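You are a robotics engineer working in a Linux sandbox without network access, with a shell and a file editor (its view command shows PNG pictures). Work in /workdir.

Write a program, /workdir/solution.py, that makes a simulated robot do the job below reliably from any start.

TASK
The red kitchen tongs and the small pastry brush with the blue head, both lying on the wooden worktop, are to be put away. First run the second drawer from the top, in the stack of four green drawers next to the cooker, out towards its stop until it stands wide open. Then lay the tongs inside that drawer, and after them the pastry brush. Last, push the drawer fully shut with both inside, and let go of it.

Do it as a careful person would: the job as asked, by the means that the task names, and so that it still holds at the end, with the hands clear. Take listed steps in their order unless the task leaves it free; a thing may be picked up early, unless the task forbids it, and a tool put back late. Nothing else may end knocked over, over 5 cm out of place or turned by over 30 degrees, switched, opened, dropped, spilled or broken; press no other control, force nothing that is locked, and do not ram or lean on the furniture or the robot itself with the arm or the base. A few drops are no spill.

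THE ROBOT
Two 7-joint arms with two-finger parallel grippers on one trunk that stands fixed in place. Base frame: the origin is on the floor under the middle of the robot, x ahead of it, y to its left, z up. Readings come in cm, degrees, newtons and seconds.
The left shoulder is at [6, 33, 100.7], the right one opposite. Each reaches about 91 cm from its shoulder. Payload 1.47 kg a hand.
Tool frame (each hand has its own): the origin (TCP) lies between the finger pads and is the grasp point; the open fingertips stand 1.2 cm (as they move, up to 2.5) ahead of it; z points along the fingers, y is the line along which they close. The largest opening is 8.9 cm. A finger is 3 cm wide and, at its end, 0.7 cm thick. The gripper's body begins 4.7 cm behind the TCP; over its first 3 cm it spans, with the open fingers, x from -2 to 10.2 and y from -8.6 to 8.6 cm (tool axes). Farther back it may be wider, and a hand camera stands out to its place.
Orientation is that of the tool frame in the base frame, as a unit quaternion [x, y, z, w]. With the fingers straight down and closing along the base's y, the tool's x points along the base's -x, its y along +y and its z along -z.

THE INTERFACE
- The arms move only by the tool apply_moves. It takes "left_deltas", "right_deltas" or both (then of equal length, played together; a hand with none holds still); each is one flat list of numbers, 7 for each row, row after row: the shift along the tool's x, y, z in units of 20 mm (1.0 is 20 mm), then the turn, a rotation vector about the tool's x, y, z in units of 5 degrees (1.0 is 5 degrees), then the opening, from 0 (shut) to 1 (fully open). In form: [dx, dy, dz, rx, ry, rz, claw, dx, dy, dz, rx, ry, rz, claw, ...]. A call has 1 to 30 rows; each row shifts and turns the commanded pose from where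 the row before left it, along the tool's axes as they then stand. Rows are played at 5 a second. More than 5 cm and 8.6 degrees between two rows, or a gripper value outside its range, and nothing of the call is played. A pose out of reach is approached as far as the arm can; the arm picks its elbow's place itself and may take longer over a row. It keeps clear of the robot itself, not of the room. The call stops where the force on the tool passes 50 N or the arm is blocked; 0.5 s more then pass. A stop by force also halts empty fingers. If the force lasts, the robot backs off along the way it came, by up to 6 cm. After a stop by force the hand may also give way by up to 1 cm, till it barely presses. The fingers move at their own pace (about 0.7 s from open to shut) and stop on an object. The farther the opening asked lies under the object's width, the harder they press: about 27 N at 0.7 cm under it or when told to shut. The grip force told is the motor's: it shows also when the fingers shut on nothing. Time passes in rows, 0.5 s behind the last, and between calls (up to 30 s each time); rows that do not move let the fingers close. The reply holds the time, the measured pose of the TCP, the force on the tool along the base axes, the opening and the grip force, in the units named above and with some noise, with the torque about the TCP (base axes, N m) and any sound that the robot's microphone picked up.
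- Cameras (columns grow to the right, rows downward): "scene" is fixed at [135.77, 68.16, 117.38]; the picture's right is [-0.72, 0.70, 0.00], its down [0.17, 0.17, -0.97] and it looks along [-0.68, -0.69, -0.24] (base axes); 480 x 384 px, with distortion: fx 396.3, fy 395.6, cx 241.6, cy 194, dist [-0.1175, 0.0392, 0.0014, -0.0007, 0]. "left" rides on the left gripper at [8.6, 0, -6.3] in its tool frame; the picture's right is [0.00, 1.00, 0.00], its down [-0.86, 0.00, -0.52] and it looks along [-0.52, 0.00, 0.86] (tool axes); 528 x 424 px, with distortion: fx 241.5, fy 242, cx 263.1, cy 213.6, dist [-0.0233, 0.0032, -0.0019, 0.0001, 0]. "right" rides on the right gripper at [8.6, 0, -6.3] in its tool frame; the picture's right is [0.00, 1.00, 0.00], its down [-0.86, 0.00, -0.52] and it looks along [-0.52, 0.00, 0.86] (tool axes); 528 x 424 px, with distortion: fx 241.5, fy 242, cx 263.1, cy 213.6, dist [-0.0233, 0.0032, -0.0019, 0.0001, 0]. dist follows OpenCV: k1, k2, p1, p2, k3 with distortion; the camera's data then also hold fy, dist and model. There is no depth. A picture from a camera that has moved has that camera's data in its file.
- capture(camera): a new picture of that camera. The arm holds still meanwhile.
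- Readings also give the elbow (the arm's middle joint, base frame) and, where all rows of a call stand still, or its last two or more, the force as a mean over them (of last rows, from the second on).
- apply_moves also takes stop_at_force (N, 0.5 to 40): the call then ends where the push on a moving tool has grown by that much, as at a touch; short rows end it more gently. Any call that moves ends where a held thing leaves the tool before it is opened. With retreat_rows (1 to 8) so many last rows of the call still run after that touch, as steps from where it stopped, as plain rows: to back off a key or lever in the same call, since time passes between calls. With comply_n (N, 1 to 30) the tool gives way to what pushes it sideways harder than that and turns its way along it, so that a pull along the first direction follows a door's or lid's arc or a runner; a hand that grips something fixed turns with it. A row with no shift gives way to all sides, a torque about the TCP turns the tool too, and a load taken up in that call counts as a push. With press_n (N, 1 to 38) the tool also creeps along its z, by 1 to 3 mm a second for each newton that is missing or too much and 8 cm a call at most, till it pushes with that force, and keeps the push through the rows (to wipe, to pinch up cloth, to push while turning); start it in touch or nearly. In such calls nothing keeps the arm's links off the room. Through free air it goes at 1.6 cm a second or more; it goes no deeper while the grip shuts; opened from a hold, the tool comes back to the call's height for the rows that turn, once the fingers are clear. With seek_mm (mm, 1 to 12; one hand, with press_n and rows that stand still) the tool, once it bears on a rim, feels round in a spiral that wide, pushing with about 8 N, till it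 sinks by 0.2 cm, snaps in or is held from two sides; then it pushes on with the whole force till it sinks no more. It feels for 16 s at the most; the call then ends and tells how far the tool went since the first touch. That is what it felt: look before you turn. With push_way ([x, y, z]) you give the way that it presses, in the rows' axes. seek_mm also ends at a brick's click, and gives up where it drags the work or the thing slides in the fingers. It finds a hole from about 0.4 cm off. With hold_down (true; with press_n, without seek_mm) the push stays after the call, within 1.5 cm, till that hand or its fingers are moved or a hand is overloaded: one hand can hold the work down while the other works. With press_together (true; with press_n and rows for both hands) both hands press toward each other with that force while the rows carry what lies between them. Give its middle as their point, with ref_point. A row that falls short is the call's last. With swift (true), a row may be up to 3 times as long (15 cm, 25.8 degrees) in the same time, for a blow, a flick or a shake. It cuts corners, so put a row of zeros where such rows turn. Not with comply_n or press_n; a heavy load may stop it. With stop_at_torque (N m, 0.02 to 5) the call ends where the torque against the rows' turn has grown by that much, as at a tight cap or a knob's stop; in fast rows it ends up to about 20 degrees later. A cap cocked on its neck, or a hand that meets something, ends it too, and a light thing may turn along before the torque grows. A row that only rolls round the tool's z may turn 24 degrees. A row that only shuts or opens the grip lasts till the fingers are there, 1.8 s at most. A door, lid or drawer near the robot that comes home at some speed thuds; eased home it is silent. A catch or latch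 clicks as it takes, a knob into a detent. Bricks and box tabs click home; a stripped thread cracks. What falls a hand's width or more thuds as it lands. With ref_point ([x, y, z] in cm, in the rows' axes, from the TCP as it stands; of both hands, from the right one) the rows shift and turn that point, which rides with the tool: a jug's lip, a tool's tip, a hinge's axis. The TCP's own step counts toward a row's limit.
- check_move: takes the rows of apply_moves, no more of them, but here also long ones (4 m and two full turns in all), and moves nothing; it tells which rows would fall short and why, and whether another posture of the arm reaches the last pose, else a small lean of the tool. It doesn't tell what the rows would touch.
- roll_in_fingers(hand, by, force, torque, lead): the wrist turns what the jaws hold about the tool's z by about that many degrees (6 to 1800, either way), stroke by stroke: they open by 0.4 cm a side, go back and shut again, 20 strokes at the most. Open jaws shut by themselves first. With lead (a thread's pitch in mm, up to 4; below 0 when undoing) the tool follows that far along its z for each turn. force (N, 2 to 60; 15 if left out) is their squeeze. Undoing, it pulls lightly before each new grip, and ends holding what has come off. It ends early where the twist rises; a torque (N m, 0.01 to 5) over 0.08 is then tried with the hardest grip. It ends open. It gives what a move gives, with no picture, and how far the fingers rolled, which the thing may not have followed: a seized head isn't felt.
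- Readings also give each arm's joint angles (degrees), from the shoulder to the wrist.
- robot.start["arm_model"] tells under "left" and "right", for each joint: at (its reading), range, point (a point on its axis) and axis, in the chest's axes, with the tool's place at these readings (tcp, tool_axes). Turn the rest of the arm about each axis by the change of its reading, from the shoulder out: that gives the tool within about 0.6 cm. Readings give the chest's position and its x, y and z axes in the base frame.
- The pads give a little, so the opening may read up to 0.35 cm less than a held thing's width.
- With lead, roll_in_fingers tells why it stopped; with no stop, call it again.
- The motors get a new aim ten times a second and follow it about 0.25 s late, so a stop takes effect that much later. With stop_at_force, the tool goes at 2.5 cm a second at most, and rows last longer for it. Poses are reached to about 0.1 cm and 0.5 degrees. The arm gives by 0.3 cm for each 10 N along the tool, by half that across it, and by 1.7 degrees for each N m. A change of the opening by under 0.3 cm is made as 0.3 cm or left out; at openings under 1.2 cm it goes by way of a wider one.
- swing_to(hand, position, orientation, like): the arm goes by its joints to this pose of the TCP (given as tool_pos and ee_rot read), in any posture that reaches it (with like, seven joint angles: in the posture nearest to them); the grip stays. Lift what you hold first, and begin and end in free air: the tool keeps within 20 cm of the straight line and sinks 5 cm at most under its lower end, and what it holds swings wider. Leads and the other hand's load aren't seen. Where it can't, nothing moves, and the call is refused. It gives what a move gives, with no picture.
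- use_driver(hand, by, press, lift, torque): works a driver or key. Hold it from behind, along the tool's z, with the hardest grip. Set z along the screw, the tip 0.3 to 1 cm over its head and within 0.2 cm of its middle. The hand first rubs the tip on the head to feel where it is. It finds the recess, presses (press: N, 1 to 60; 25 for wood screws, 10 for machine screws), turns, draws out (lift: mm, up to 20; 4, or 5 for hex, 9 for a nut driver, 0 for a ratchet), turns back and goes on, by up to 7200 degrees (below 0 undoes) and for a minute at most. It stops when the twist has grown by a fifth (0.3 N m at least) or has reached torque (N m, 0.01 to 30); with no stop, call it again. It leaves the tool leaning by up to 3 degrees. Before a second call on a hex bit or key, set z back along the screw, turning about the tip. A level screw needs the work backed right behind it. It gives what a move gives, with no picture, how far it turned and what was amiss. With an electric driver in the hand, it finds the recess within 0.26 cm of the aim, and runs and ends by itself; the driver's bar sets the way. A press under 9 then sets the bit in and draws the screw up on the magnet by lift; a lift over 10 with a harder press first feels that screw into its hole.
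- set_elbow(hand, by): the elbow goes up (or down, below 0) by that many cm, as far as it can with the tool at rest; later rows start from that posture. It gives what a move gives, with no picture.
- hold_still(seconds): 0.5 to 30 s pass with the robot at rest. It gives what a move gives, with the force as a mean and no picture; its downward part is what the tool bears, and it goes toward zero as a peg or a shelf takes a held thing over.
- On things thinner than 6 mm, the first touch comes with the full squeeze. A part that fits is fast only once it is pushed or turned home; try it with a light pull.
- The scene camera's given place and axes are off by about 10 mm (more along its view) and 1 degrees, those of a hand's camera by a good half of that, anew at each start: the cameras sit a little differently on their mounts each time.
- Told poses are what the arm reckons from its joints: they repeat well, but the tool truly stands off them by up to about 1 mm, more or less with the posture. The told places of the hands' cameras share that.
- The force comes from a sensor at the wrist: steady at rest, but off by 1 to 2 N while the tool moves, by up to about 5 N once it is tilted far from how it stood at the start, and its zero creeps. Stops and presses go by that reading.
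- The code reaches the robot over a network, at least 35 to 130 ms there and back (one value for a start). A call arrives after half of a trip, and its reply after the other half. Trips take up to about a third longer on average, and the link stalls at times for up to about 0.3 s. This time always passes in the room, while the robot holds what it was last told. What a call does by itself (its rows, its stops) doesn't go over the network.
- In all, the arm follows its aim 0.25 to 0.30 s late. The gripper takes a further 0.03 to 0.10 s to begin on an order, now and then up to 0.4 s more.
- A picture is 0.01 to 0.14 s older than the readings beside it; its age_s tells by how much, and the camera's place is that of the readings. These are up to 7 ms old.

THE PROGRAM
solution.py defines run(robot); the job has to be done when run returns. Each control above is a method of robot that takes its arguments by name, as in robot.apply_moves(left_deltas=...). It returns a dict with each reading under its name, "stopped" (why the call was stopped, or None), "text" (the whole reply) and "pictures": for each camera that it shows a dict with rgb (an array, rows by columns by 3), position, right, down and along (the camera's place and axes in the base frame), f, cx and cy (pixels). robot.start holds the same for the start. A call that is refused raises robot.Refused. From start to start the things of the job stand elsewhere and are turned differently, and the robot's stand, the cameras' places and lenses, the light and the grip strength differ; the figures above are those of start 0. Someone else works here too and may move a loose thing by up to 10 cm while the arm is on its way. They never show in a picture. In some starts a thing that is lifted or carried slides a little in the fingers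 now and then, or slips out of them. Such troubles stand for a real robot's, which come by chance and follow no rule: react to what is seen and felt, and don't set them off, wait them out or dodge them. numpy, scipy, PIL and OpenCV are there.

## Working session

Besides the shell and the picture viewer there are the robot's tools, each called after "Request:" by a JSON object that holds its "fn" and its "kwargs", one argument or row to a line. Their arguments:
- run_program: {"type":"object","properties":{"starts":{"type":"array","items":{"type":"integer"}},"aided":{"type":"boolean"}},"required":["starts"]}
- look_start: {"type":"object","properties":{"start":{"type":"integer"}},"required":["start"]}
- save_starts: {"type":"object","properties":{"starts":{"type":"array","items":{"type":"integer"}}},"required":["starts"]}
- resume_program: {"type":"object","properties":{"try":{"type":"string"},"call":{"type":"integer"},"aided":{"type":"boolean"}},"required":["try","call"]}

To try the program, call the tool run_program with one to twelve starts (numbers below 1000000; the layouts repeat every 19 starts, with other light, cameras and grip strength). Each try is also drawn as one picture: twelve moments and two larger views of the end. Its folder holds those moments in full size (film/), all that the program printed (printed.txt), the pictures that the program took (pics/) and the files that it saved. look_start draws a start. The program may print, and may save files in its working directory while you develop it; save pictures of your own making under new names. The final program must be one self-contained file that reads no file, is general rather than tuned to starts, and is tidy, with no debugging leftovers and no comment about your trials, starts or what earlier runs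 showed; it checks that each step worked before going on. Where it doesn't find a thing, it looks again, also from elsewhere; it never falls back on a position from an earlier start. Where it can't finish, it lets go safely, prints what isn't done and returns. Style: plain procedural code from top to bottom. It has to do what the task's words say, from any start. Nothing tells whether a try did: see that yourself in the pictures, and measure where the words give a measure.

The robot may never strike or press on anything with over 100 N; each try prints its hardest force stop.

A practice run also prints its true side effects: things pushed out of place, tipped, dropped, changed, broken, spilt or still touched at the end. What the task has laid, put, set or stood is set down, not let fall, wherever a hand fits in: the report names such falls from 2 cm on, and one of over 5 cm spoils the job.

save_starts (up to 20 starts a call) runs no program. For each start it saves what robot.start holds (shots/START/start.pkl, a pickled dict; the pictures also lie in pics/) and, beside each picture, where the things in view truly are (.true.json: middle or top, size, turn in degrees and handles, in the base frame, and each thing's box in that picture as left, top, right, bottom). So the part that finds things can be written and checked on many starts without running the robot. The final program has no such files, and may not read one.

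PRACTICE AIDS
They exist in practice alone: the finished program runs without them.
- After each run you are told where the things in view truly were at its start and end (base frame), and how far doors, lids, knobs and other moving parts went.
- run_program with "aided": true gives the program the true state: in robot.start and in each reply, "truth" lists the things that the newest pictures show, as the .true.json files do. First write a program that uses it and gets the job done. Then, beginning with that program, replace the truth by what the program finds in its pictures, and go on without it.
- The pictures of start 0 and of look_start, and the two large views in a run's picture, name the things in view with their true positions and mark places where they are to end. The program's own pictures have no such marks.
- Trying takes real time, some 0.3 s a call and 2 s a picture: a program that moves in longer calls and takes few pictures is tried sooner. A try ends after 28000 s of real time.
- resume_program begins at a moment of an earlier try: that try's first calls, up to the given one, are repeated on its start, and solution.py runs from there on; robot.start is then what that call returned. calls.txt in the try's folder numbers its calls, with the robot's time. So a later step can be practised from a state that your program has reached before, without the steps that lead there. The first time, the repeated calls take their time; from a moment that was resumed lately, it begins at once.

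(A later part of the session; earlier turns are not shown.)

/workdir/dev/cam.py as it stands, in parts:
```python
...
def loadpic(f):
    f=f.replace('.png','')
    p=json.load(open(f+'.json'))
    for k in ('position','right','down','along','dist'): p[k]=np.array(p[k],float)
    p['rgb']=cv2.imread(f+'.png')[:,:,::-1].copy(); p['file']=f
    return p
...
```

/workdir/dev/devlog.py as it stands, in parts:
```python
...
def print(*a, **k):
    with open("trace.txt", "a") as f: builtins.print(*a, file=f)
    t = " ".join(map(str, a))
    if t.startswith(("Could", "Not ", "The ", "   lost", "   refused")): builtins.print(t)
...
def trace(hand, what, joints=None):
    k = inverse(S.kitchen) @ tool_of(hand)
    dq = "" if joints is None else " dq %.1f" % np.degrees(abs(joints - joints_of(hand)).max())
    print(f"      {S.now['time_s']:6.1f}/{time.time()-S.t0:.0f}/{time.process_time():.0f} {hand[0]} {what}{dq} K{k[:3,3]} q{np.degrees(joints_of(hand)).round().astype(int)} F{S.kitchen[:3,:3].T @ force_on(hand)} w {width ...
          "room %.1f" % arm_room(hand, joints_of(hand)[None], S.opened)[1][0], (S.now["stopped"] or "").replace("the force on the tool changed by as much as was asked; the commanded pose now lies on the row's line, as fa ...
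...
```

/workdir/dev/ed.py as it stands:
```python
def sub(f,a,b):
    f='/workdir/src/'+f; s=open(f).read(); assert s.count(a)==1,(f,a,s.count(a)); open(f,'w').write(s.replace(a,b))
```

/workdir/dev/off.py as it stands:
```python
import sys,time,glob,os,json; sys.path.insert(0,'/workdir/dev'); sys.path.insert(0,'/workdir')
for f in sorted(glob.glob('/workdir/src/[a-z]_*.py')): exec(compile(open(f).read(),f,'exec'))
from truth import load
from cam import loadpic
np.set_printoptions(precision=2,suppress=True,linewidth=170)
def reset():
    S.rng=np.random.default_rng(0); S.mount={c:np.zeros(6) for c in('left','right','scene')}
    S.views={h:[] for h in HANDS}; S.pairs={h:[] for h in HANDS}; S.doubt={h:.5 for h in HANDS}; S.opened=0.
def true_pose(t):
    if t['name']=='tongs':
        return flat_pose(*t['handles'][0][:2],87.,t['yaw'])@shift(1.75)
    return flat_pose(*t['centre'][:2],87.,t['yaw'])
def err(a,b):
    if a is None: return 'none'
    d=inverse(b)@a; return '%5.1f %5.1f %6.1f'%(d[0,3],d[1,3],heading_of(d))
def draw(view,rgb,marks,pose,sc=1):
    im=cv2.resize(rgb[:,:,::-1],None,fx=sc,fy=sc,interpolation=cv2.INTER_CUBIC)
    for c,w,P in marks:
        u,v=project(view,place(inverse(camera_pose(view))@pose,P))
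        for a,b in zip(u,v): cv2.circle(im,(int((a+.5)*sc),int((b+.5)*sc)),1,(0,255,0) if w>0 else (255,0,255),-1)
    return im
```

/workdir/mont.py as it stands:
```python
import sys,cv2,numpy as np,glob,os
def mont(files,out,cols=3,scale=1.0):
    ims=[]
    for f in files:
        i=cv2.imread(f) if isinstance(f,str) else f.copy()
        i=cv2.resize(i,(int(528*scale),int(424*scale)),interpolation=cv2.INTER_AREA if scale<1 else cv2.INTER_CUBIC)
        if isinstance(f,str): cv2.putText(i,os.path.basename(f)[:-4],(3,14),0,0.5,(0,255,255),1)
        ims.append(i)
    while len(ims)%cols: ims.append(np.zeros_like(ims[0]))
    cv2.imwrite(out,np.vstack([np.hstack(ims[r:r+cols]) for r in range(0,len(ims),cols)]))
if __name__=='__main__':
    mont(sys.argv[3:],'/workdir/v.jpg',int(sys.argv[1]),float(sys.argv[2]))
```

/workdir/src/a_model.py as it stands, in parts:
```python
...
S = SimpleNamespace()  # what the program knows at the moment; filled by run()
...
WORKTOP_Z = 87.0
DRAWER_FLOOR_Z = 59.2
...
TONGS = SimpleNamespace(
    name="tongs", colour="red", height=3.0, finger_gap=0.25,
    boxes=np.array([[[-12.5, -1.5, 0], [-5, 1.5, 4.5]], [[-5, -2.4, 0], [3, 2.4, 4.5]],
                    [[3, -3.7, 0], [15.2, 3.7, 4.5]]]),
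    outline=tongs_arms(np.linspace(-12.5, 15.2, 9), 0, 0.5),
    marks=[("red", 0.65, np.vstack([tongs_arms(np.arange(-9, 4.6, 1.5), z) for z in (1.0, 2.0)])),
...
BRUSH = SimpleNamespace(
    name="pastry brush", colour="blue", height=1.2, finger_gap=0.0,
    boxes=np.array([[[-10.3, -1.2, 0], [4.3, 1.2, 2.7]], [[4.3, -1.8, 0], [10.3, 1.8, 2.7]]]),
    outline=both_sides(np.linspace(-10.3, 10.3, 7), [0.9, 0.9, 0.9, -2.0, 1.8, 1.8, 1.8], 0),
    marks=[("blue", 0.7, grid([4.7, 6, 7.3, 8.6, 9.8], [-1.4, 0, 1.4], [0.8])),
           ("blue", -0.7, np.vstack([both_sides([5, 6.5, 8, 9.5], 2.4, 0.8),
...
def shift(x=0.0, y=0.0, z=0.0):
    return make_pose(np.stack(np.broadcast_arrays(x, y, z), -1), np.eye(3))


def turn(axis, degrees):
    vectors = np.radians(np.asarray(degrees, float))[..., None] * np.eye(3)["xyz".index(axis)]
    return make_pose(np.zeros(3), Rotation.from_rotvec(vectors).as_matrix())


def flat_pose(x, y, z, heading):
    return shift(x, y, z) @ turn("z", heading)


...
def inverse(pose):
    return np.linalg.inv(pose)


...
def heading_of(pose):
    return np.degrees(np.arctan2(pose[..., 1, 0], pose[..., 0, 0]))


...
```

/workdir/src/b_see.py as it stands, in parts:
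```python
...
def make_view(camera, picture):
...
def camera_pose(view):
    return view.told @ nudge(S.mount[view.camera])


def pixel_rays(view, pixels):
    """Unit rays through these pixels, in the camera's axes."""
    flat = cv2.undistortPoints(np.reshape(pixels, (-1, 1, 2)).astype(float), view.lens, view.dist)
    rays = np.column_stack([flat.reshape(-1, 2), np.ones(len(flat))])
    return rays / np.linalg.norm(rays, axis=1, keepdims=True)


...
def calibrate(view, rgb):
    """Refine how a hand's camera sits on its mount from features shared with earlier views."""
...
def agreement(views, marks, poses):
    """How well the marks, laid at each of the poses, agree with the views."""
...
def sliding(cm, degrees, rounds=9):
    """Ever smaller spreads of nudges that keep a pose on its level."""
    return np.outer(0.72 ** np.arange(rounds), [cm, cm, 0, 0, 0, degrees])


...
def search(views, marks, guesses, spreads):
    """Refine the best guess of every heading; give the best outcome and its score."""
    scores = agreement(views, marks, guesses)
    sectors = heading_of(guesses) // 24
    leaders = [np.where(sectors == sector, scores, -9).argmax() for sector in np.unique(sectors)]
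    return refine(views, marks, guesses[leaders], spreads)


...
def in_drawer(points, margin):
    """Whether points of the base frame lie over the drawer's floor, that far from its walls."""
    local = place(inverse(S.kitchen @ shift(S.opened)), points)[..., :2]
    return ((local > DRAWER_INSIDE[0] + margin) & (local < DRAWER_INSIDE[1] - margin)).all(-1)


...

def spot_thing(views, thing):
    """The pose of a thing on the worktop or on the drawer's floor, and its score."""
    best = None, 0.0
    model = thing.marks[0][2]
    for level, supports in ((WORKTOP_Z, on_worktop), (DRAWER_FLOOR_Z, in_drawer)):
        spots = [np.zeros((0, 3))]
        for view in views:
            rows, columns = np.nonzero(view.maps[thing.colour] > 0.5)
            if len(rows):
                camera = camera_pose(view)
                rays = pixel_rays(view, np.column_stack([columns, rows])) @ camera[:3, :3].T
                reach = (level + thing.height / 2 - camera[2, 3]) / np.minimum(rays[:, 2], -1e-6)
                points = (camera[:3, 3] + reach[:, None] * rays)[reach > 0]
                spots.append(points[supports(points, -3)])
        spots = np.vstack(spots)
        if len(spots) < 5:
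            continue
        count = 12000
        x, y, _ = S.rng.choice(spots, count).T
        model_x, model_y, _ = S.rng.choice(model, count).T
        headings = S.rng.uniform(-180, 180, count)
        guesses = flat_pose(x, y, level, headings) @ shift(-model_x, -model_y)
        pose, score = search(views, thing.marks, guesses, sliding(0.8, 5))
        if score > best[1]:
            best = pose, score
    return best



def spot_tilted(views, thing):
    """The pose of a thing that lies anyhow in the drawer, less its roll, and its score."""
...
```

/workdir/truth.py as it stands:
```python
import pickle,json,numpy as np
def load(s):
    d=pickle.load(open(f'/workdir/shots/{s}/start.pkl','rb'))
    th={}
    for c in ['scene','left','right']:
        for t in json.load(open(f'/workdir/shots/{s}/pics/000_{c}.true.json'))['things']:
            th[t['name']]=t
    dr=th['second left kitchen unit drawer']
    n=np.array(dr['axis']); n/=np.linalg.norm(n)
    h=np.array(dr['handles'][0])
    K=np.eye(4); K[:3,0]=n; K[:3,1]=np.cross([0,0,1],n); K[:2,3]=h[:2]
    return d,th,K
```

```bash
cd /workdir && cat dev/devlog.py; cat dev/cam.py | head -40; cat dev/t15.py; ls runs/020_start0; ls runs/020_start0/pics | tail -20; grep -n "TEST\|kitchen\|stack" runs/020_start0/printed.txt runs/020_start0/trace.txt | head -30
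```

```text
# ---- development logging (not part of the final program)
np.set_printoptions(precision=1, suppress=True, linewidth=200)
import time, builtins
def print(*a, **k):
    with open("trace.txt", "a") as f: builtins.print(*a, file=f)
    t = " ".join(map(str, a))
    if t.startswith(("Could", "Not ", "The ", "   lost", "   refused")): builtins.print(t)
def dev_begin():
    S.t0 = time.time()
    S.K = None; S.true = {}
    real = S.robot.capture
    def note(reply):
        for t in reply.get("truth", []) or []:
            S.true[t["name"]] = t
            if t["name"].startswith("second left") and S.K is None:
                n = np.array(t["axis"], float); n /= np.linalg.norm(n)
                h = np.array(t["handles"][0]) - n * t["now"]
                S.K = flat_pose(h[0], h[1], 0, np.degrees(np.arctan2(n[1], n[0])))
        return reply
    note(S.robot.start)
    class Wrap:
        def __init__(s, r): s.r = r
        def __getattr__(s, k): return getattr(s.r, k)
        def capture(s, **kw): return note(s.r.capture(**kw))
    S.robot = Wrap(S.robot)
def fmt(p): return "[%.1f %.1f %.1f] %.1f" % (*p[:3, 3], heading_of(p))
def trace(hand, what, joints=None):
    k = inverse(S.kitchen) @ tool_of(hand)
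    dq = "" if joints is None else " dq %.1f" % np.degrees(abs(joints - joints_of(hand)).max())
    print(f"      {S.now['time_s']:6.1f}/{time.time()-S.t0:.0f}/{time.process_time():.0f} {hand[0]} {what}{dq} K{k[:3,3]} q{np.degrees(joints_of(hand)).round().astype(int)} F{S.kitchen[:3,:3].T @ force_on(hand)} w {width_of(hand)} g {S.now[hand+'_grasp_force']}",
          "room %.1f" % arm_room(hand, joints_of(hand)[None], S.opened)[1][0], (S.now["stopped"] or "").replace("the force on the tool changed by as much as was asked; the commanded pose now lies on the row's line, as far along as the tool got", "GUARD"), *[l for l in S.now["text"].splitlines() if "sound" in l.lower() or "short" in l.lower()])
def report_kitchen(tag):
    print("   kitchen", tag, fmt(S.kitchen), "" if S.K is None else "err " + fmt(inverse(S.K) @ S.kitchen))
def report_thing(thing, pose, score, tag):
    t = S.true.get(thing.name); e = ""
    if t and pose is not None:
        p = flat_pose(*t["handles"][0][:2], pose[2, 3], t["yaw"]) @ shift(1.75) if thing is TONGS else flat_pose(*t["centre"][:2], pose[2, 3], t["yaw"])
        e = "err " + fmt(inverse(p) @ pose)
    print(f"   {tag} {thing.name} {score:.2f}", "none" if pose is None else fmt(pose) + " K" + fmt(inverse(S.kitchen) @ pose), e, {h: round(float(S.doubt[h]), 2) for h in HANDS})
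def report_job(j):
    g = j.after
    print(f"   job {j.hand} cost {j.cost:.1f} at {g[0,3]+2*g[0,2]:.0f},{g[1,3]+2*g[1,2]:.0f} tilt {np.degrees(np.arccos(-g[2,2])):.0f} roll {np.degrees(np.arcsin(g[2,1])):.0f} skew {apart(j.before, j.after)[1]:.0f} open {j.opening:.1f} spare {j.spare:.2f} ->", fmt(inverse(S.kitchen) @ j.target))
import numpy as np, cv2, json, glob, os
from scipy.spatial.transform import Rotation as Rot
from scipy.optimize import least_squares
np.set_printoptions(precision=2,suppress=True,linewidth=160)
def loadpic(f):
    f=f.replace('.png','')
    p=json.load(open(f+'.json'))
    for k in ('position','right','down','along','dist'): p[k]=np.array(p[k],float)
    p['rgb']=cv2.imread(f+'.png')[:,:,::-1].copy(); p['file']=f
    return p
def camR(p): return np.column_stack([p['right'],p['down'],p['along']])
def fix(p,x):
    q=dict(p); R=camR(p); q['position']=p['position']+R@x[:3]
    R=R@Rot.from_rotvec(np.radians(x[3:6])).as_matrix()
    q['right'],q['down'],q['along']=R.T
    return q
def Km(p): return np.array([[p['f'],0,p['cx']],[0,p['fy'],p['cy']],[0,0,1]])
def proj(p,P):
    c=(np.atleast_2d(P)-p['position'])@camR(p)
    x=c[:,0]/c[:,2]; y=c[:,1]/c[:,2]; r=x*x+y*y; k1,k2,p1,p2,k3=p['dist']
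    s=1+k1*r+k2*r*r
    return np.c_[p['f']*(x*s+2*p1*x*y+p2*(r+2*x*x))+p['cx'],p['fy']*(y*s+p1*(r+2*y*y)+2*p2*x*y)+p['cy']]
def rays(p,uv):
    n=cv2.undistortPoints(np.array(uv,float).reshape(-1,1,2),Km(p),p['dist']).reshape(-1,2)
    d=np.c_[n,np.ones(len(n))]@camR(p).T
    return d/np.linalg.norm(d,axis=1,keepdims=True)
def onplane(p,uv,n,c):
    d=rays(p,uv); t=(c-p['position']@n)/(d@n); return p['position']+d*t[:,None]
def tri(obs):
    A=np.zeros((3,3));b=np.zeros(3)
    for p,uv in obs:
        d=rays(p,[uv])[0]; M=np.eye(3)-np.outer(d,d); A+=M; b+=M@p['position']
    X=np.linalg.solve(A,b)
    return X,[float(np.linalg.norm(proj(p,X)[0]-uv).round(1)) for p,uv in obs]
def selfcal(pics):
    sift=cv2.SIFT_create(contrastThreshold=0.01)
    F=[sift.detectAndCompute(cv2.cvtColor(p['rgb'],cv2.COLOR_RGB2GRAY),None) for p in pics]
    pairs=[]
    for i in range(len(pics)):
        for j in range(i):
exec(open('/workdir/dev/t8.py').read().split("V=1")[0]); V=0
s=int(sys.argv[1]); setup(s); S.vague=0; S.opened=free_travel(); b0=BRUSH.pose; t0=TONGS.pose
for rep in range(int(sys.argv[2])):
    BRUSH.pose=b0; TONGS.pose=t0@turn('z',S.rng.uniform(-30,30))
    while on_top(TONGS.pose): j=plan_job(TONGS); TONGS.pose=j.target
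    k=inverse(S.kitchen)@j.target; out=f'tongs {j.cost:.1f} {k[:2,3].round()} {heading_of(k):.0f}:'
    for r in range(3):
        BRUSH.pose=S.kitchen@flat_pose(-28,18,87,S.rng.uniform(-180,180)) if s==15 else b0@turn('z',S.rng.uniform(-30,30))
        t,c=drawer_places(BRUSH); j=plan_carry(BRUSH,t,c,False); j2=j or plan_job(BRUSH); k0=inverse(S.kitchen)@BRUSH.pose
        out+=f' | h{heading_of(k0):.0f} n{len(t)} '
        if j: k=inverse(S.kitchen)@j.target; out+=f'{j.hand[0]}{j.cost:.1f} {k[:2,3].round()} {heading_of(k):.0f}'
        else: out+="NONE>"+(f"{j2.cost:.1f} z{j2.target[2,3]:.0f}" if j2 else "NONE")
    print(out,flush=True)
calls.txt
film
film.png
pics
printed.txt
solution.py
trace.txt
483_right.json
483_right.png
487_right.json
487_right.png
490_right.json
490_right.png
493_right.json
493_right.png
497_right.json
497_right.png
500_right.json
500_right.png
502_right.json
502_right.png
504_right.json
504_right.png
509_right.json
509_right.png
527_right.json
527_right.png
runs/020_start0/printed.txt:1:TEST drop tongs [5.1 2.3 90.5] 15.1 -> [ 7.2 -9.2 65. ] tilt 161
runs/020_start0/printed.txt:4:TEST drop pastry brush [3.0 3.4 90.5] -20.5 -> [ 9.1  2.6 60.7] tilt 90
runs/020_start0/trace.txt:2:   kitchen start [72.9 -10.7 0.0] 134.6 err [0.1 -1.5 0.0] -0.4
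runs/020_start0/trace.txt:7:   kitchen rough [70.7 -10.6 0.0] 137.1 err [1.7 0.0 0.0] 2.1
runs/020_start0/trace.txt:12:   kitchen stack 1.29 doubt 0.46 [71.8 -11.0 0.0] 135.5 err [0.6 -0.5 0.0] 0.5
runs/020_start0/trace.txt:16:   kitchen stack 1.26 doubt 0.18 [72.4 -11.6 0.0] 135.7 err [-0.2 -0.5 0.0] 0.7
runs/020_start0/trace.txt:21:   kitchen stack 1.10 doubt 0.20 [72.0 -12.2 0.0] 134.8 err [-0.4 0.3 0.0] -0.2
runs/020_start0/trace.txt:26:   kitchen stack 1.18 doubt 0.14 [71.7 -11.6 0.0] 134.9 err [0.3 -0.0 0.0] -0.1
```

```bash
cd /workdir && grep -v "play\|swing\|off posture" runs/020_start0/trace.txt | head -60; cat dev/ends.py
```

```text
== find the drawers 0.0
   kitchen start [72.9 -10.7 0.0] 134.6 err [0.1 -1.5 0.0] -0.4
   kitchen rough [70.7 -10.6 0.0] 137.1 err [1.7 0.0 0.0] 2.1
   kitchen stack 1.29 doubt 0.46 [71.8 -11.0 0.0] 135.5 err [0.6 -0.5 0.0] 0.5
   kitchen stack 1.26 doubt 0.18 [72.4 -11.6 0.0] 135.7 err [-0.2 -0.5 0.0] 0.7
   kitchen stack 1.10 doubt 0.20 [72.0 -12.2 0.0] 134.8 err [-0.4 0.3 0.0] -0.2
   kitchen stack 1.18 doubt 0.14 [71.7 -11.6 0.0] 134.9 err [0.3 -0.0 0.0] -0.1
   guess tongs 0.23 [91.3 -13.6 87.0] 161.0 K[-15.2 -12.4 87.0] 26.1 err [0.6 3.3 0.0] 10.0 {'left': 0.48, 'right': 0.14}
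   guess pastry brush 0.26 [72.2 -31.1 87.0] 114.7 K[-14.2 13.4 87.0] -20.2 err [2.2 -0.0 0.0] 0.7 {'left': 0.48, 'right': 0.14}
== open the second drawer 29.1
   drawer seen at 45.5 score 0.72, felt 45.4
== lay the tongs in it 78.3
   find tongs 0.83 [93.4 -11.1 87.0] 150.4 K[-15.0 -15.7 87.0] 15.5 err [-0.1 0.1 0.0] -0.6 {'left': 0.48, 'right': 0.07}
   job right cost 7.7 at 12,3 tilt 34 roll -3 skew 1 open 5.2 spare 0.40 -> [-21.5 30.4 87.0] 15.8
   near tongs 0.74 [93.9 -11.1 87.0] 150.4 K[-15.3 -16.0 87.0] 15.4 err [-0.4 -0.2 0.0] -0.6 {'left': 0.48, 'right': 0.07}
   rival tongs 0.74 [93.9 -11.1 87.0] 150.3 K[-15.3 -16.0 87.0] 15.3 err [-0.5 -0.2 0.0] -0.7 {'left': 0.48, 'right': 0.07}
   near tongs 0.70 [93.8 -11.1 87.0] 150.2 K[-15.2 -15.9 87.0] 15.2 err [-0.4 -0.1 0.0] -0.8 {'left': 0.48, 'right': 0.07}
   rival tongs 0.70 [93.8 -11.1 87.0] 150.4 K[-15.2 -15.9 87.0] 15.4 err [-0.4 -0.1 0.0] -0.6 {'left': 0.48, 'right': 0.07}
   touch early by 0.13
   find tongs 0.67 [66.5 -48.4 87.0] 151.8 K[-22.4 29.7 87.0] 16.9 err [-1.4 -0.5 0.0] -0.2 {'left': 0.48, 'right': 0.07}
   job right cost 1.6 at 0,0 tilt 6 roll -3 skew 0 open 7.3 spare 0.84 -> [17.4 -4.6 59.2] 14.7
   near tongs 0.62 [66.8 -49.1 87.0] 152.7 K[-23.0 29.9 87.0] 17.7 err [-2.0 -0.0 0.0] 0.7 {'left': 0.48, 'right': 0.07}
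   rival tongs 0.71 [65.1 -48.0 87.0] 151.8 K[-21.1 30.4 87.0] 16.8 err [0.0 -0.1 0.0] -0.2 {'left': 0.48, 'right': 0.07}
   near tongs 0.58 [66.6 -48.9 87.0] 153.9 K[-22.8 30.0 87.0] 18.9 err [-1.7 -0.1 0.0] 1.9 {'left': 0.48, 'right': 0.07}
   rival tongs 0.57 [66.6 -48.9 87.0] 153.7 K[-22.8 30.0 87.0] 18.8 err [-1.7 -0.1 0.0] 1.7 {'left': 0.48, 'right': 0.07}
   touch early by 0.09
   find tongs 0.51 [81.7 5.3 59.2] -146.9 K[4.9 -19.0 59.2] 78.2 err [-8.9 -1.2 0.0] 0.1 {'left': 0.48, 'right': 0.07}
   find tongs 0.53 [79.8 -1.5 59.2] -164.9 K[1.5 -12.9 59.2] 60.2 err [-3.6 3.4 0.0] -17.9 {'left': 0.48, 'right': 0.07}
   find tongs 0.49 [82.1 4.5 59.2] -146.5 K[4.1 -18.7 59.2] 78.6 err [-8.8 -0.4 0.0] 0.5 {'left': 0.48, 'right': 0.07}
   find tongs 0.53 [79.5 0.4 59.2] -147.7 K[3.0 -14.0 59.2] 77.4 err [-4.4 1.7 0.0] -0.7 {'left': 0.48, 'right': 0.07}
   other pastry brush 0.97 [72.7 -32.7 87.0] 114.2 K[-15.6 14.1 87.0] -20.7 err [0.5 0.2 0.0] 0.2 {'left': 0.48, 'right': 0.07}
   find tongs 0.34 [105.0 -3.8 87.0] -27.5 K[-17.9 -29.1 87.0] -162.4 err [-23.4 19.1 0.0] 119.5 {'left': 0.48, 'right': 0.07}
   find tongs 0.34 [97.7 1.0 87.0] -136.1 K[-9.5 -27.3 87.0] 88.9 err [-19.9 11.1 0.0] 10.9 {'left': 0.48, 'right': 0.07}
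   find tongs 0.05 [73.6 -2.5 59.2] 48.4 K[5.1 -7.8 59.2] -86.5 err [2.2 0.9 0.0] -164.6 {'left': 0.48, 'right': 0.07}
   find tongs 0.49 [77.3 -2.2 59.2] -156.0 K[2.7 -10.6 59.2] 69.1 err [-1.0 2.7 0.0] -9.0 {'left': 0.48, 'right': 0.07}
   find tongs 0.55 [82.7 2.6 59.2] -148.9 K[2.3 -17.8 59.2] 76.1 err [-8.2 1.6 0.0] -1.9 {'left': 0.48, 'right': 0.07}
   find tongs 0.53 [77.8 0.6 59.2] -149.7 K[4.3 -13.0 59.2] 75.4 err [-3.1 0.6 0.0] -2.7 {'left': 0.47, 'right': 0.07}
   find tongs 0.61 [76.0 -1.8 59.2] -152.6 K[3.9 -10.0 59.2] 72.4 err [-0.3 1.6 0.0] -5.6 {'left': 0.47, 'right': 0.07}
   find tongs 0.66 [76.9 -2.1 59.2] -156.1 K[3.1 -10.4 59.2] 69.0 err [-0.8 2.4 0.0] -9.1 {'left': 0.3, 'right': 0.07}
   find tongs 0.53 [74.9 0.2 59.2] -144.2 K[6.2 -10.6 59.2] 80.9 err [-0.4 -0.7 0.0] 2.8 {'left': 0.22, 'right': 0.07}
   other pastry brush 0.98 [72.8 -32.5 87.0] 114.5 K[-15.6 14.0 87.0] -20.5 err [0.6 0.1 0.0] 0.5 {'left': 0.22, 'right': 0.07}
   find tongs 0.37 [48.9 -91.8 87.0] -105.2 K[-40.6 72.8 87.0] 119.8 err [71.5 62.3 0.0] 41.8 {'left': 0.22, 'right': 0.07}
   find tongs 0.56 [52.7 -85.6 87.0] -44.5 K[-38.9 65.8 87.0] -179.5 err [65.0 59.2 0.0] 102.5 {'left': 0.22, 'right': 0.07}
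   find tongs 0.60 [51.4 -86.7 87.0] -66.6 K[-38.8 67.4 87.0] 158.5 err [66.7 59.4 0.0] 80.4 {'left': 0.22, 'right': 0.07}
   find tongs 0.63 [76.8 -1.2 59.2] -151.9 K[3.7 -10.9 59.2] 73.2 err [-1.2 1.6 0.0] -4.9 {'left': 0.22, 'right': 0.07}
   find tongs 0.53 [75.1 0.6 59.2] -144.5 K[6.2 -11.1 59.2] 80.6 err [-0.8 -0.9 0.0] 2.5 {'left': 0.22, 'right': 0.07}
   other pastry brush 0.76 [72.5 -33.0 87.0] 114.2 K[-15.7 14.6 87.0] -20.7 err [0.3 0.5 0.0] 0.2 {'left': 0.22, 'right': 0.07}
   find tongs 0.41 [99.6 -0.8 87.0] 127.5 K[-12.0 -27.3 87.0] -7.4 err [-20.5 13.6 0.0] -85.5 {'left': 0.22, 'right': 0.07}
   find tongs 0.59 [76.2 -0.2 59.2] -150.3 K[4.9 -11.2 59.2] 74.7 err [-1.3 0.4 0.0] -3.3 {'left': 0.22, 'right': 0.07}
   find tongs 0.51 [75.3 -1.1 59.2] -150.8 K[4.9 -10.0 59.2] 74.3 err [-0.0 0.6 0.0] -3.8 {'left': 0.22, 'right': 0.07}
   find tongs 0.48 [51.6 -89.1 87.0] -94.3 K[-40.6 69.0 87.0] 130.7 err [67.8 61.6 0.0] 52.7 {'left': 0.22, 'right': 0.07}
   find tongs 0.51 [51.8 -85.2 87.0] -44.7 K[-38.0 66.1 87.0] -179.6 err [65.5 58.4 0.0] 102.3 {'left': 0.22, 'right': 0.07}
   other pastry brush 0.97 [72.8 -32.9 87.0] 114.2 K[-15.8 14.3 87.0] -20.8 err [0.3 0.2 0.0] 0.2 {'left': 0.22, 'right': 0.07}
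   find tongs 0.30 [110.6 1.3 87.0] -46.3 K[-18.3 -36.6 87.0] 178.8 err [-30.9 17.9 0.0] 100.7 {'left': 0.22, 'right': 0.07}
Could not lay the tongs in it: the tongs could not be found.
== lay the tongs in it 340.2
   find tongs 0.64 [77.8 -1.3 59.2] -155.0 K[3.0 -11.6 59.2] 70.1 err [-2.0 2.2 0.0] -8.0 {'left': 0.12, 'right': 0.07}
   find tongs 0.56 [79.0 -0.3 59.2] -147.9 K[2.8 -13.2 59.2] 77.2 err [-3.6 2.0 0.0] -0.9 {'left': 0.09, 'right': 0.07}
   other pastry brush 1.08 [72.9 -33.1 87.0] 114.7 K[-16.0 14.3 87.0] -20.3 err [0.1 0.2 0.0] 0.7 {'left': 0.09, 'right': 0.07}
   find tongs 0.00 none  {'left': 0.09, 'right': 0.07}
import sys,glob,os,json
sys.path.insert(0,'/workdir')
import cv2,numpy as np
from mont import mont
ims=[]
for d in sys.argv[1:]:
    pics=sorted(glob.glob(d+'/pics/*.png'))
    i=cv2.imread(pics[-2]); cv2.putText(i,d[-8:].strip('_start')+' '+os.path.basename(pics[-2]),(3,24),0,0.8,(0,255,255),2); ims.append(i)
mont(ims,'/workdir/v.jpg',4,0.7)
```

```bash
cd /workdir && cat > dev/t16.py <<'E'
exec(open('/workdir/dev/off.py').read())
import re
from mont import mont
cases=[('0',['101_right','105_right','108_right']),('1',['187','193','197']),('8',['086','092']),('13',['086_left','089_left','095_left']),('2',['125','129'])]
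ims=[]
for s,names in cases:
    d='/workdir/runs/020_start'+s
    reset()
    tr=open(d+'/trace.txt').read()
    m=re.findall(r'kitchen stack.*?\[(\S+) (\S+) \S+\] (\S+) err',tr)[-1]
    S.kitchen=flat_pose(float(m[0]),float(m[1]),0,float(m[2])); S.opened=45.5
    files=[glob.glob(d+'/pics/'+n+'*.png')[0] for n in names]
    cam=os.path.basename(files[0])[4:-4]
    for f in sorted(glob.glob(d+'/pics/*_'+cam+'.png'))[:9]:
        p=loadpic(f); calibrate(make_view(cam,p),p['rgb'])
    pics=[loadpic(f) for f in files]; views=[make_view(os.path.basename(f)[4:-4],p) for f,p in zip(files,pics)]
    print(s,[l.strip() for l in open(d+'/printed.txt') if 'TEST' in l])
    thing=TONGS if s!='2' else BRUSH
    for vs in (views[:2],views[-2:]):
        t=time.time(); pose,score=spot_thing(vs,thing); p2,s2=spot_tilted(vs,thing)
        k=inverse(S.kitchen)@p2
        print('   flat %.2f'%score,(inverse(S.kitchen)@pose)[:3,3],' tilted %.2f'%s2,k[:3,3],'head %.0f pitch %.0f'%(heading_of(k),np.degrees(np.arcsin(k[2,0]))),'%.1fs'%(time.time()-t))
    for v,p in list(zip(views,pics))[-2:]: ims.append(draw(v,p['rgb'],thing.marks[:2],p2))
mont(ims,'/workdir/v.jpg',4,0.9)
E
python dev/t16.py
```

```text
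0 ['TEST drop tongs [5.1 2.3 90.5] 15.1 -> [ 7.2 -9.2 65. ] tilt 161', 'TEST drop pastry brush [3.0 3.4 90.5] -20.5 -> [ 9.1  2.6 60.7] tilt 90']Traceback (most recent call last):
  File "/workdir/dev/t16.py", line 20, in <module>
    t=time.time(); pose,score=spot_thing(vs,thing); p2,s2=spot_tilted(vs,thing)
                                                          ~~~~~~~~~~~^^^^^^^^^^
  File "/workdir/src/b_see.py", line 213, in spot_tilted
    spots = spots[np.argsort(-agreement(views, [(colour, 1, np.zeros((1, 3)))], spots))[:100]]
                              ~~~~~~~~~^^^^^^^^^^^^^^^^^^^^^^^^^^^^^^^^^^^^^^^^^^^^^^^
  File "/workdir/src/b_see.py", line 118, in agreement
    total += weight * cv2.remap(view.maps[colour], columns, rows, cv2.INTER_LINEAR).mean(1)
                      ~~~~~~~~~^^^^^^^^^^^^^^^^^^^^^^^^^^^^^^^^^^^^^^^^^^^^^^^^^^^^
cv2.error: OpenCV(4.12.0) /io/opencv/modules/imgproc/src/imgwarp.cpp:1713: error: (-215:Assertion failed) dst.cols < SHRT_MAX && dst.rows < SHRT_MAX && src.cols < SHRT_MAX && src.rows < SHRT_MAX in function 'remap'
```

```bash
cd /workdir && python - <<'E'
exec(open('/workdir/dev/ed.py').read())
s=open('src/b_see.py').read()
i=s.index('def spot_thing(')
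s=s[:i]+'''def coloured_points(views, colour, lowest, highest):
    """Where the pixels of that colour would lie, were they between these heights."""
    points = []
    for view in views:
        rows, columns = np.nonzero(view.maps[colour] > 0.5)
        if len(rows):
            camera = camera_pose(view)
            rays = pixel_rays(view, np.column_stack([columns, rows])) @ camera[:3, :3].T
            heights = S.rng.uniform(lowest, highest, len(rays))
            reach = (heights - camera[2, 3]) / np.minimum(rays[:, 2], -1e-6)
            points.extend((camera[:3, 3] + reach[:, None] * rays)[reach > 0])
    return np.reshape(points, (-1, 3))


def spot_thing(views, thing):
    """The pose of a thing flat on the worktop or on the drawer's floor, and its score."""
    best, count = (None, 0.0), 12000
    for level, supports in ((WORKTOP_Z, on_worktop), (DRAWER_FLOOR_Z, in_drawer)):
        middle = level + thing.height / 2
        spots = coloured_points(views, thing.colour, middle, middle)
        spots = spots[supports(spots, -3)]
        if len(spots) < 5:
            continue
        x, y, _ = S.rng.choice(spots, count).T
        model_x, model_y, _ = S.rng.choice(thing.marks[0][2], count).T
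        headings = S.rng.uniform(-180, 180, count)
        guesses = flat_pose(x, y, level, headings) @ shift(-model_x, -model_y)
        pose, score = search(views, thing.marks, guesses, sliding(0.8, 5))
        if score > best[1]:
            best = pose, score
    return best


def spot_tilted(views, thing):
    """The pose of a thing that lies anyhow in the drawer, less its roll, and its score."""
    spots, count = coloured_points(views * 8, thing.colour, DRAWER_FLOOR_Z, 72), 30000
    spots = spots[in_drawer(spots, -10)]
    if len(spots) < 40:
        return None, 0.0
    spots = shift(*S.rng.choice(spots, count).T)
    spots = spots[agreement(views, [(thing.colour, 1, np.zeros((1, 3)))], spots).argsort()[-2000:]]
    heading, pitch, roll = S.rng.uniform([-180, -35, -100], [180, 35, 100], (count, 3)).T
    guesses = (S.rng.choice(spots, count) @ turn("z", heading) @ turn("y", pitch) @ turn("x", roll)
               @ shift(*-S.rng.choice(thing.marks[0][2], count).T))
    spreads = np.outer(0.88 ** np.arange(24), [1.2, 0.6, 0.6, 15, 4, 4])
    pose, score = search(views, thing.marks, guesses, spreads)
    roll, middle = np.degrees(np.arctan2(pose[2, 1], pose[2, 2])), shift(z=thing.height / 2)
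    return pose @ middle @ turn("x", -roll) @ inverse(middle), score
'''
open('src/b_see.py','w').write(s)
E
python dev/t16.py
```

```text
0 ['TEST drop tongs [5.1 2.3 90.5] 15.1 -> [ 7.2 -9.2 65. ] tilt 161', 'TEST drop pastry brush [3.0 3.4 90.5] -20.5 -> [ 9.1  2.6 60.7] tilt 90']
   flat 0.43 [  6.69 -12.18  59.2 ]  tilted 0.56 [  6.01 -11.97  62.03] head 80 pitch -11 0.7s
   flat 0.29 [ 3.56 -8.43 59.2 ]  tilted 0.76 [  5.79 -10.8   65.16] head 78 pitch -21 0.5s
1 ['TEST drop tongs [0.5 5.3 90.5] 155.8 -> [ 3.2 12.  65.9] tilt 23']
   flat 0.46 [ 0.6  15.31 59.2 ]  tilted 0.88 [ 2.4  14.42 65.19] head -111 pitch -20 0.7s
   flat 0.42 [ 0.74 14.36 59.2 ]  tilted 0.86 [ 2.41 14.15 65.19] head -113 pitch -24 0.5s
8 ['TEST drop tongs [5.6 5.9 90.5] 163.6 -> [12.3 10.5 60. ] tilt 90', 'TEST drop pastry brush [7.2 4.6 90.5] -156.4 -> [12.2  2.1 59.8] tilt 0']
   flat 0.49 [10.81 12.02 59.2 ]  tilted 0.70 [10.89 10.65 60.63] head -11 pitch 6 0.5s
   flat 0.49 [10.8  12.02 59.2 ]  tilted 0.68 [11.02 11.06 58.24] head -10 pitch 3 0.5s
13 ['TEST drop tongs [2.3 -4.4 90.5] 31.3 -> [12.2  6.7 64.4] tilt 16', 'TEST drop pastry brush [-7.7 -6.1 90.6] 74.1 -> [-7.9 -6.  87.6] tilt 0']
   flat 0.55 [11.18  8.3  59.2 ]  tilted 0.90 [10.22  7.83 63.14] head -67 pitch -17 0.6s
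   flat 0.43 [ 8.08  7.01 59.2 ]  tilted 0.95 [10.27  7.68 63.27] head -67 pitch -16 0.6s
2 ['TEST drop tongs [2.2 -2.9 90.5] -147.3 -> [23.3  7.3 60.7] tilt 0', 'TEST drop pastry brush [3.5 2.5 90.5] -12.6 -> [16.   1.2 62.6] tilt 76']
   flat 0.61 [15.7   2.53 59.2 ]  tilted 0.73 [15.53  0.96 61.89] head 168 pitch 13 0.6s
   flat 0.61 [15.7   2.55 59.2 ]  tilted 0.78 [15.78  1.17 61.66] head 163 pitch -1 0.6s
```

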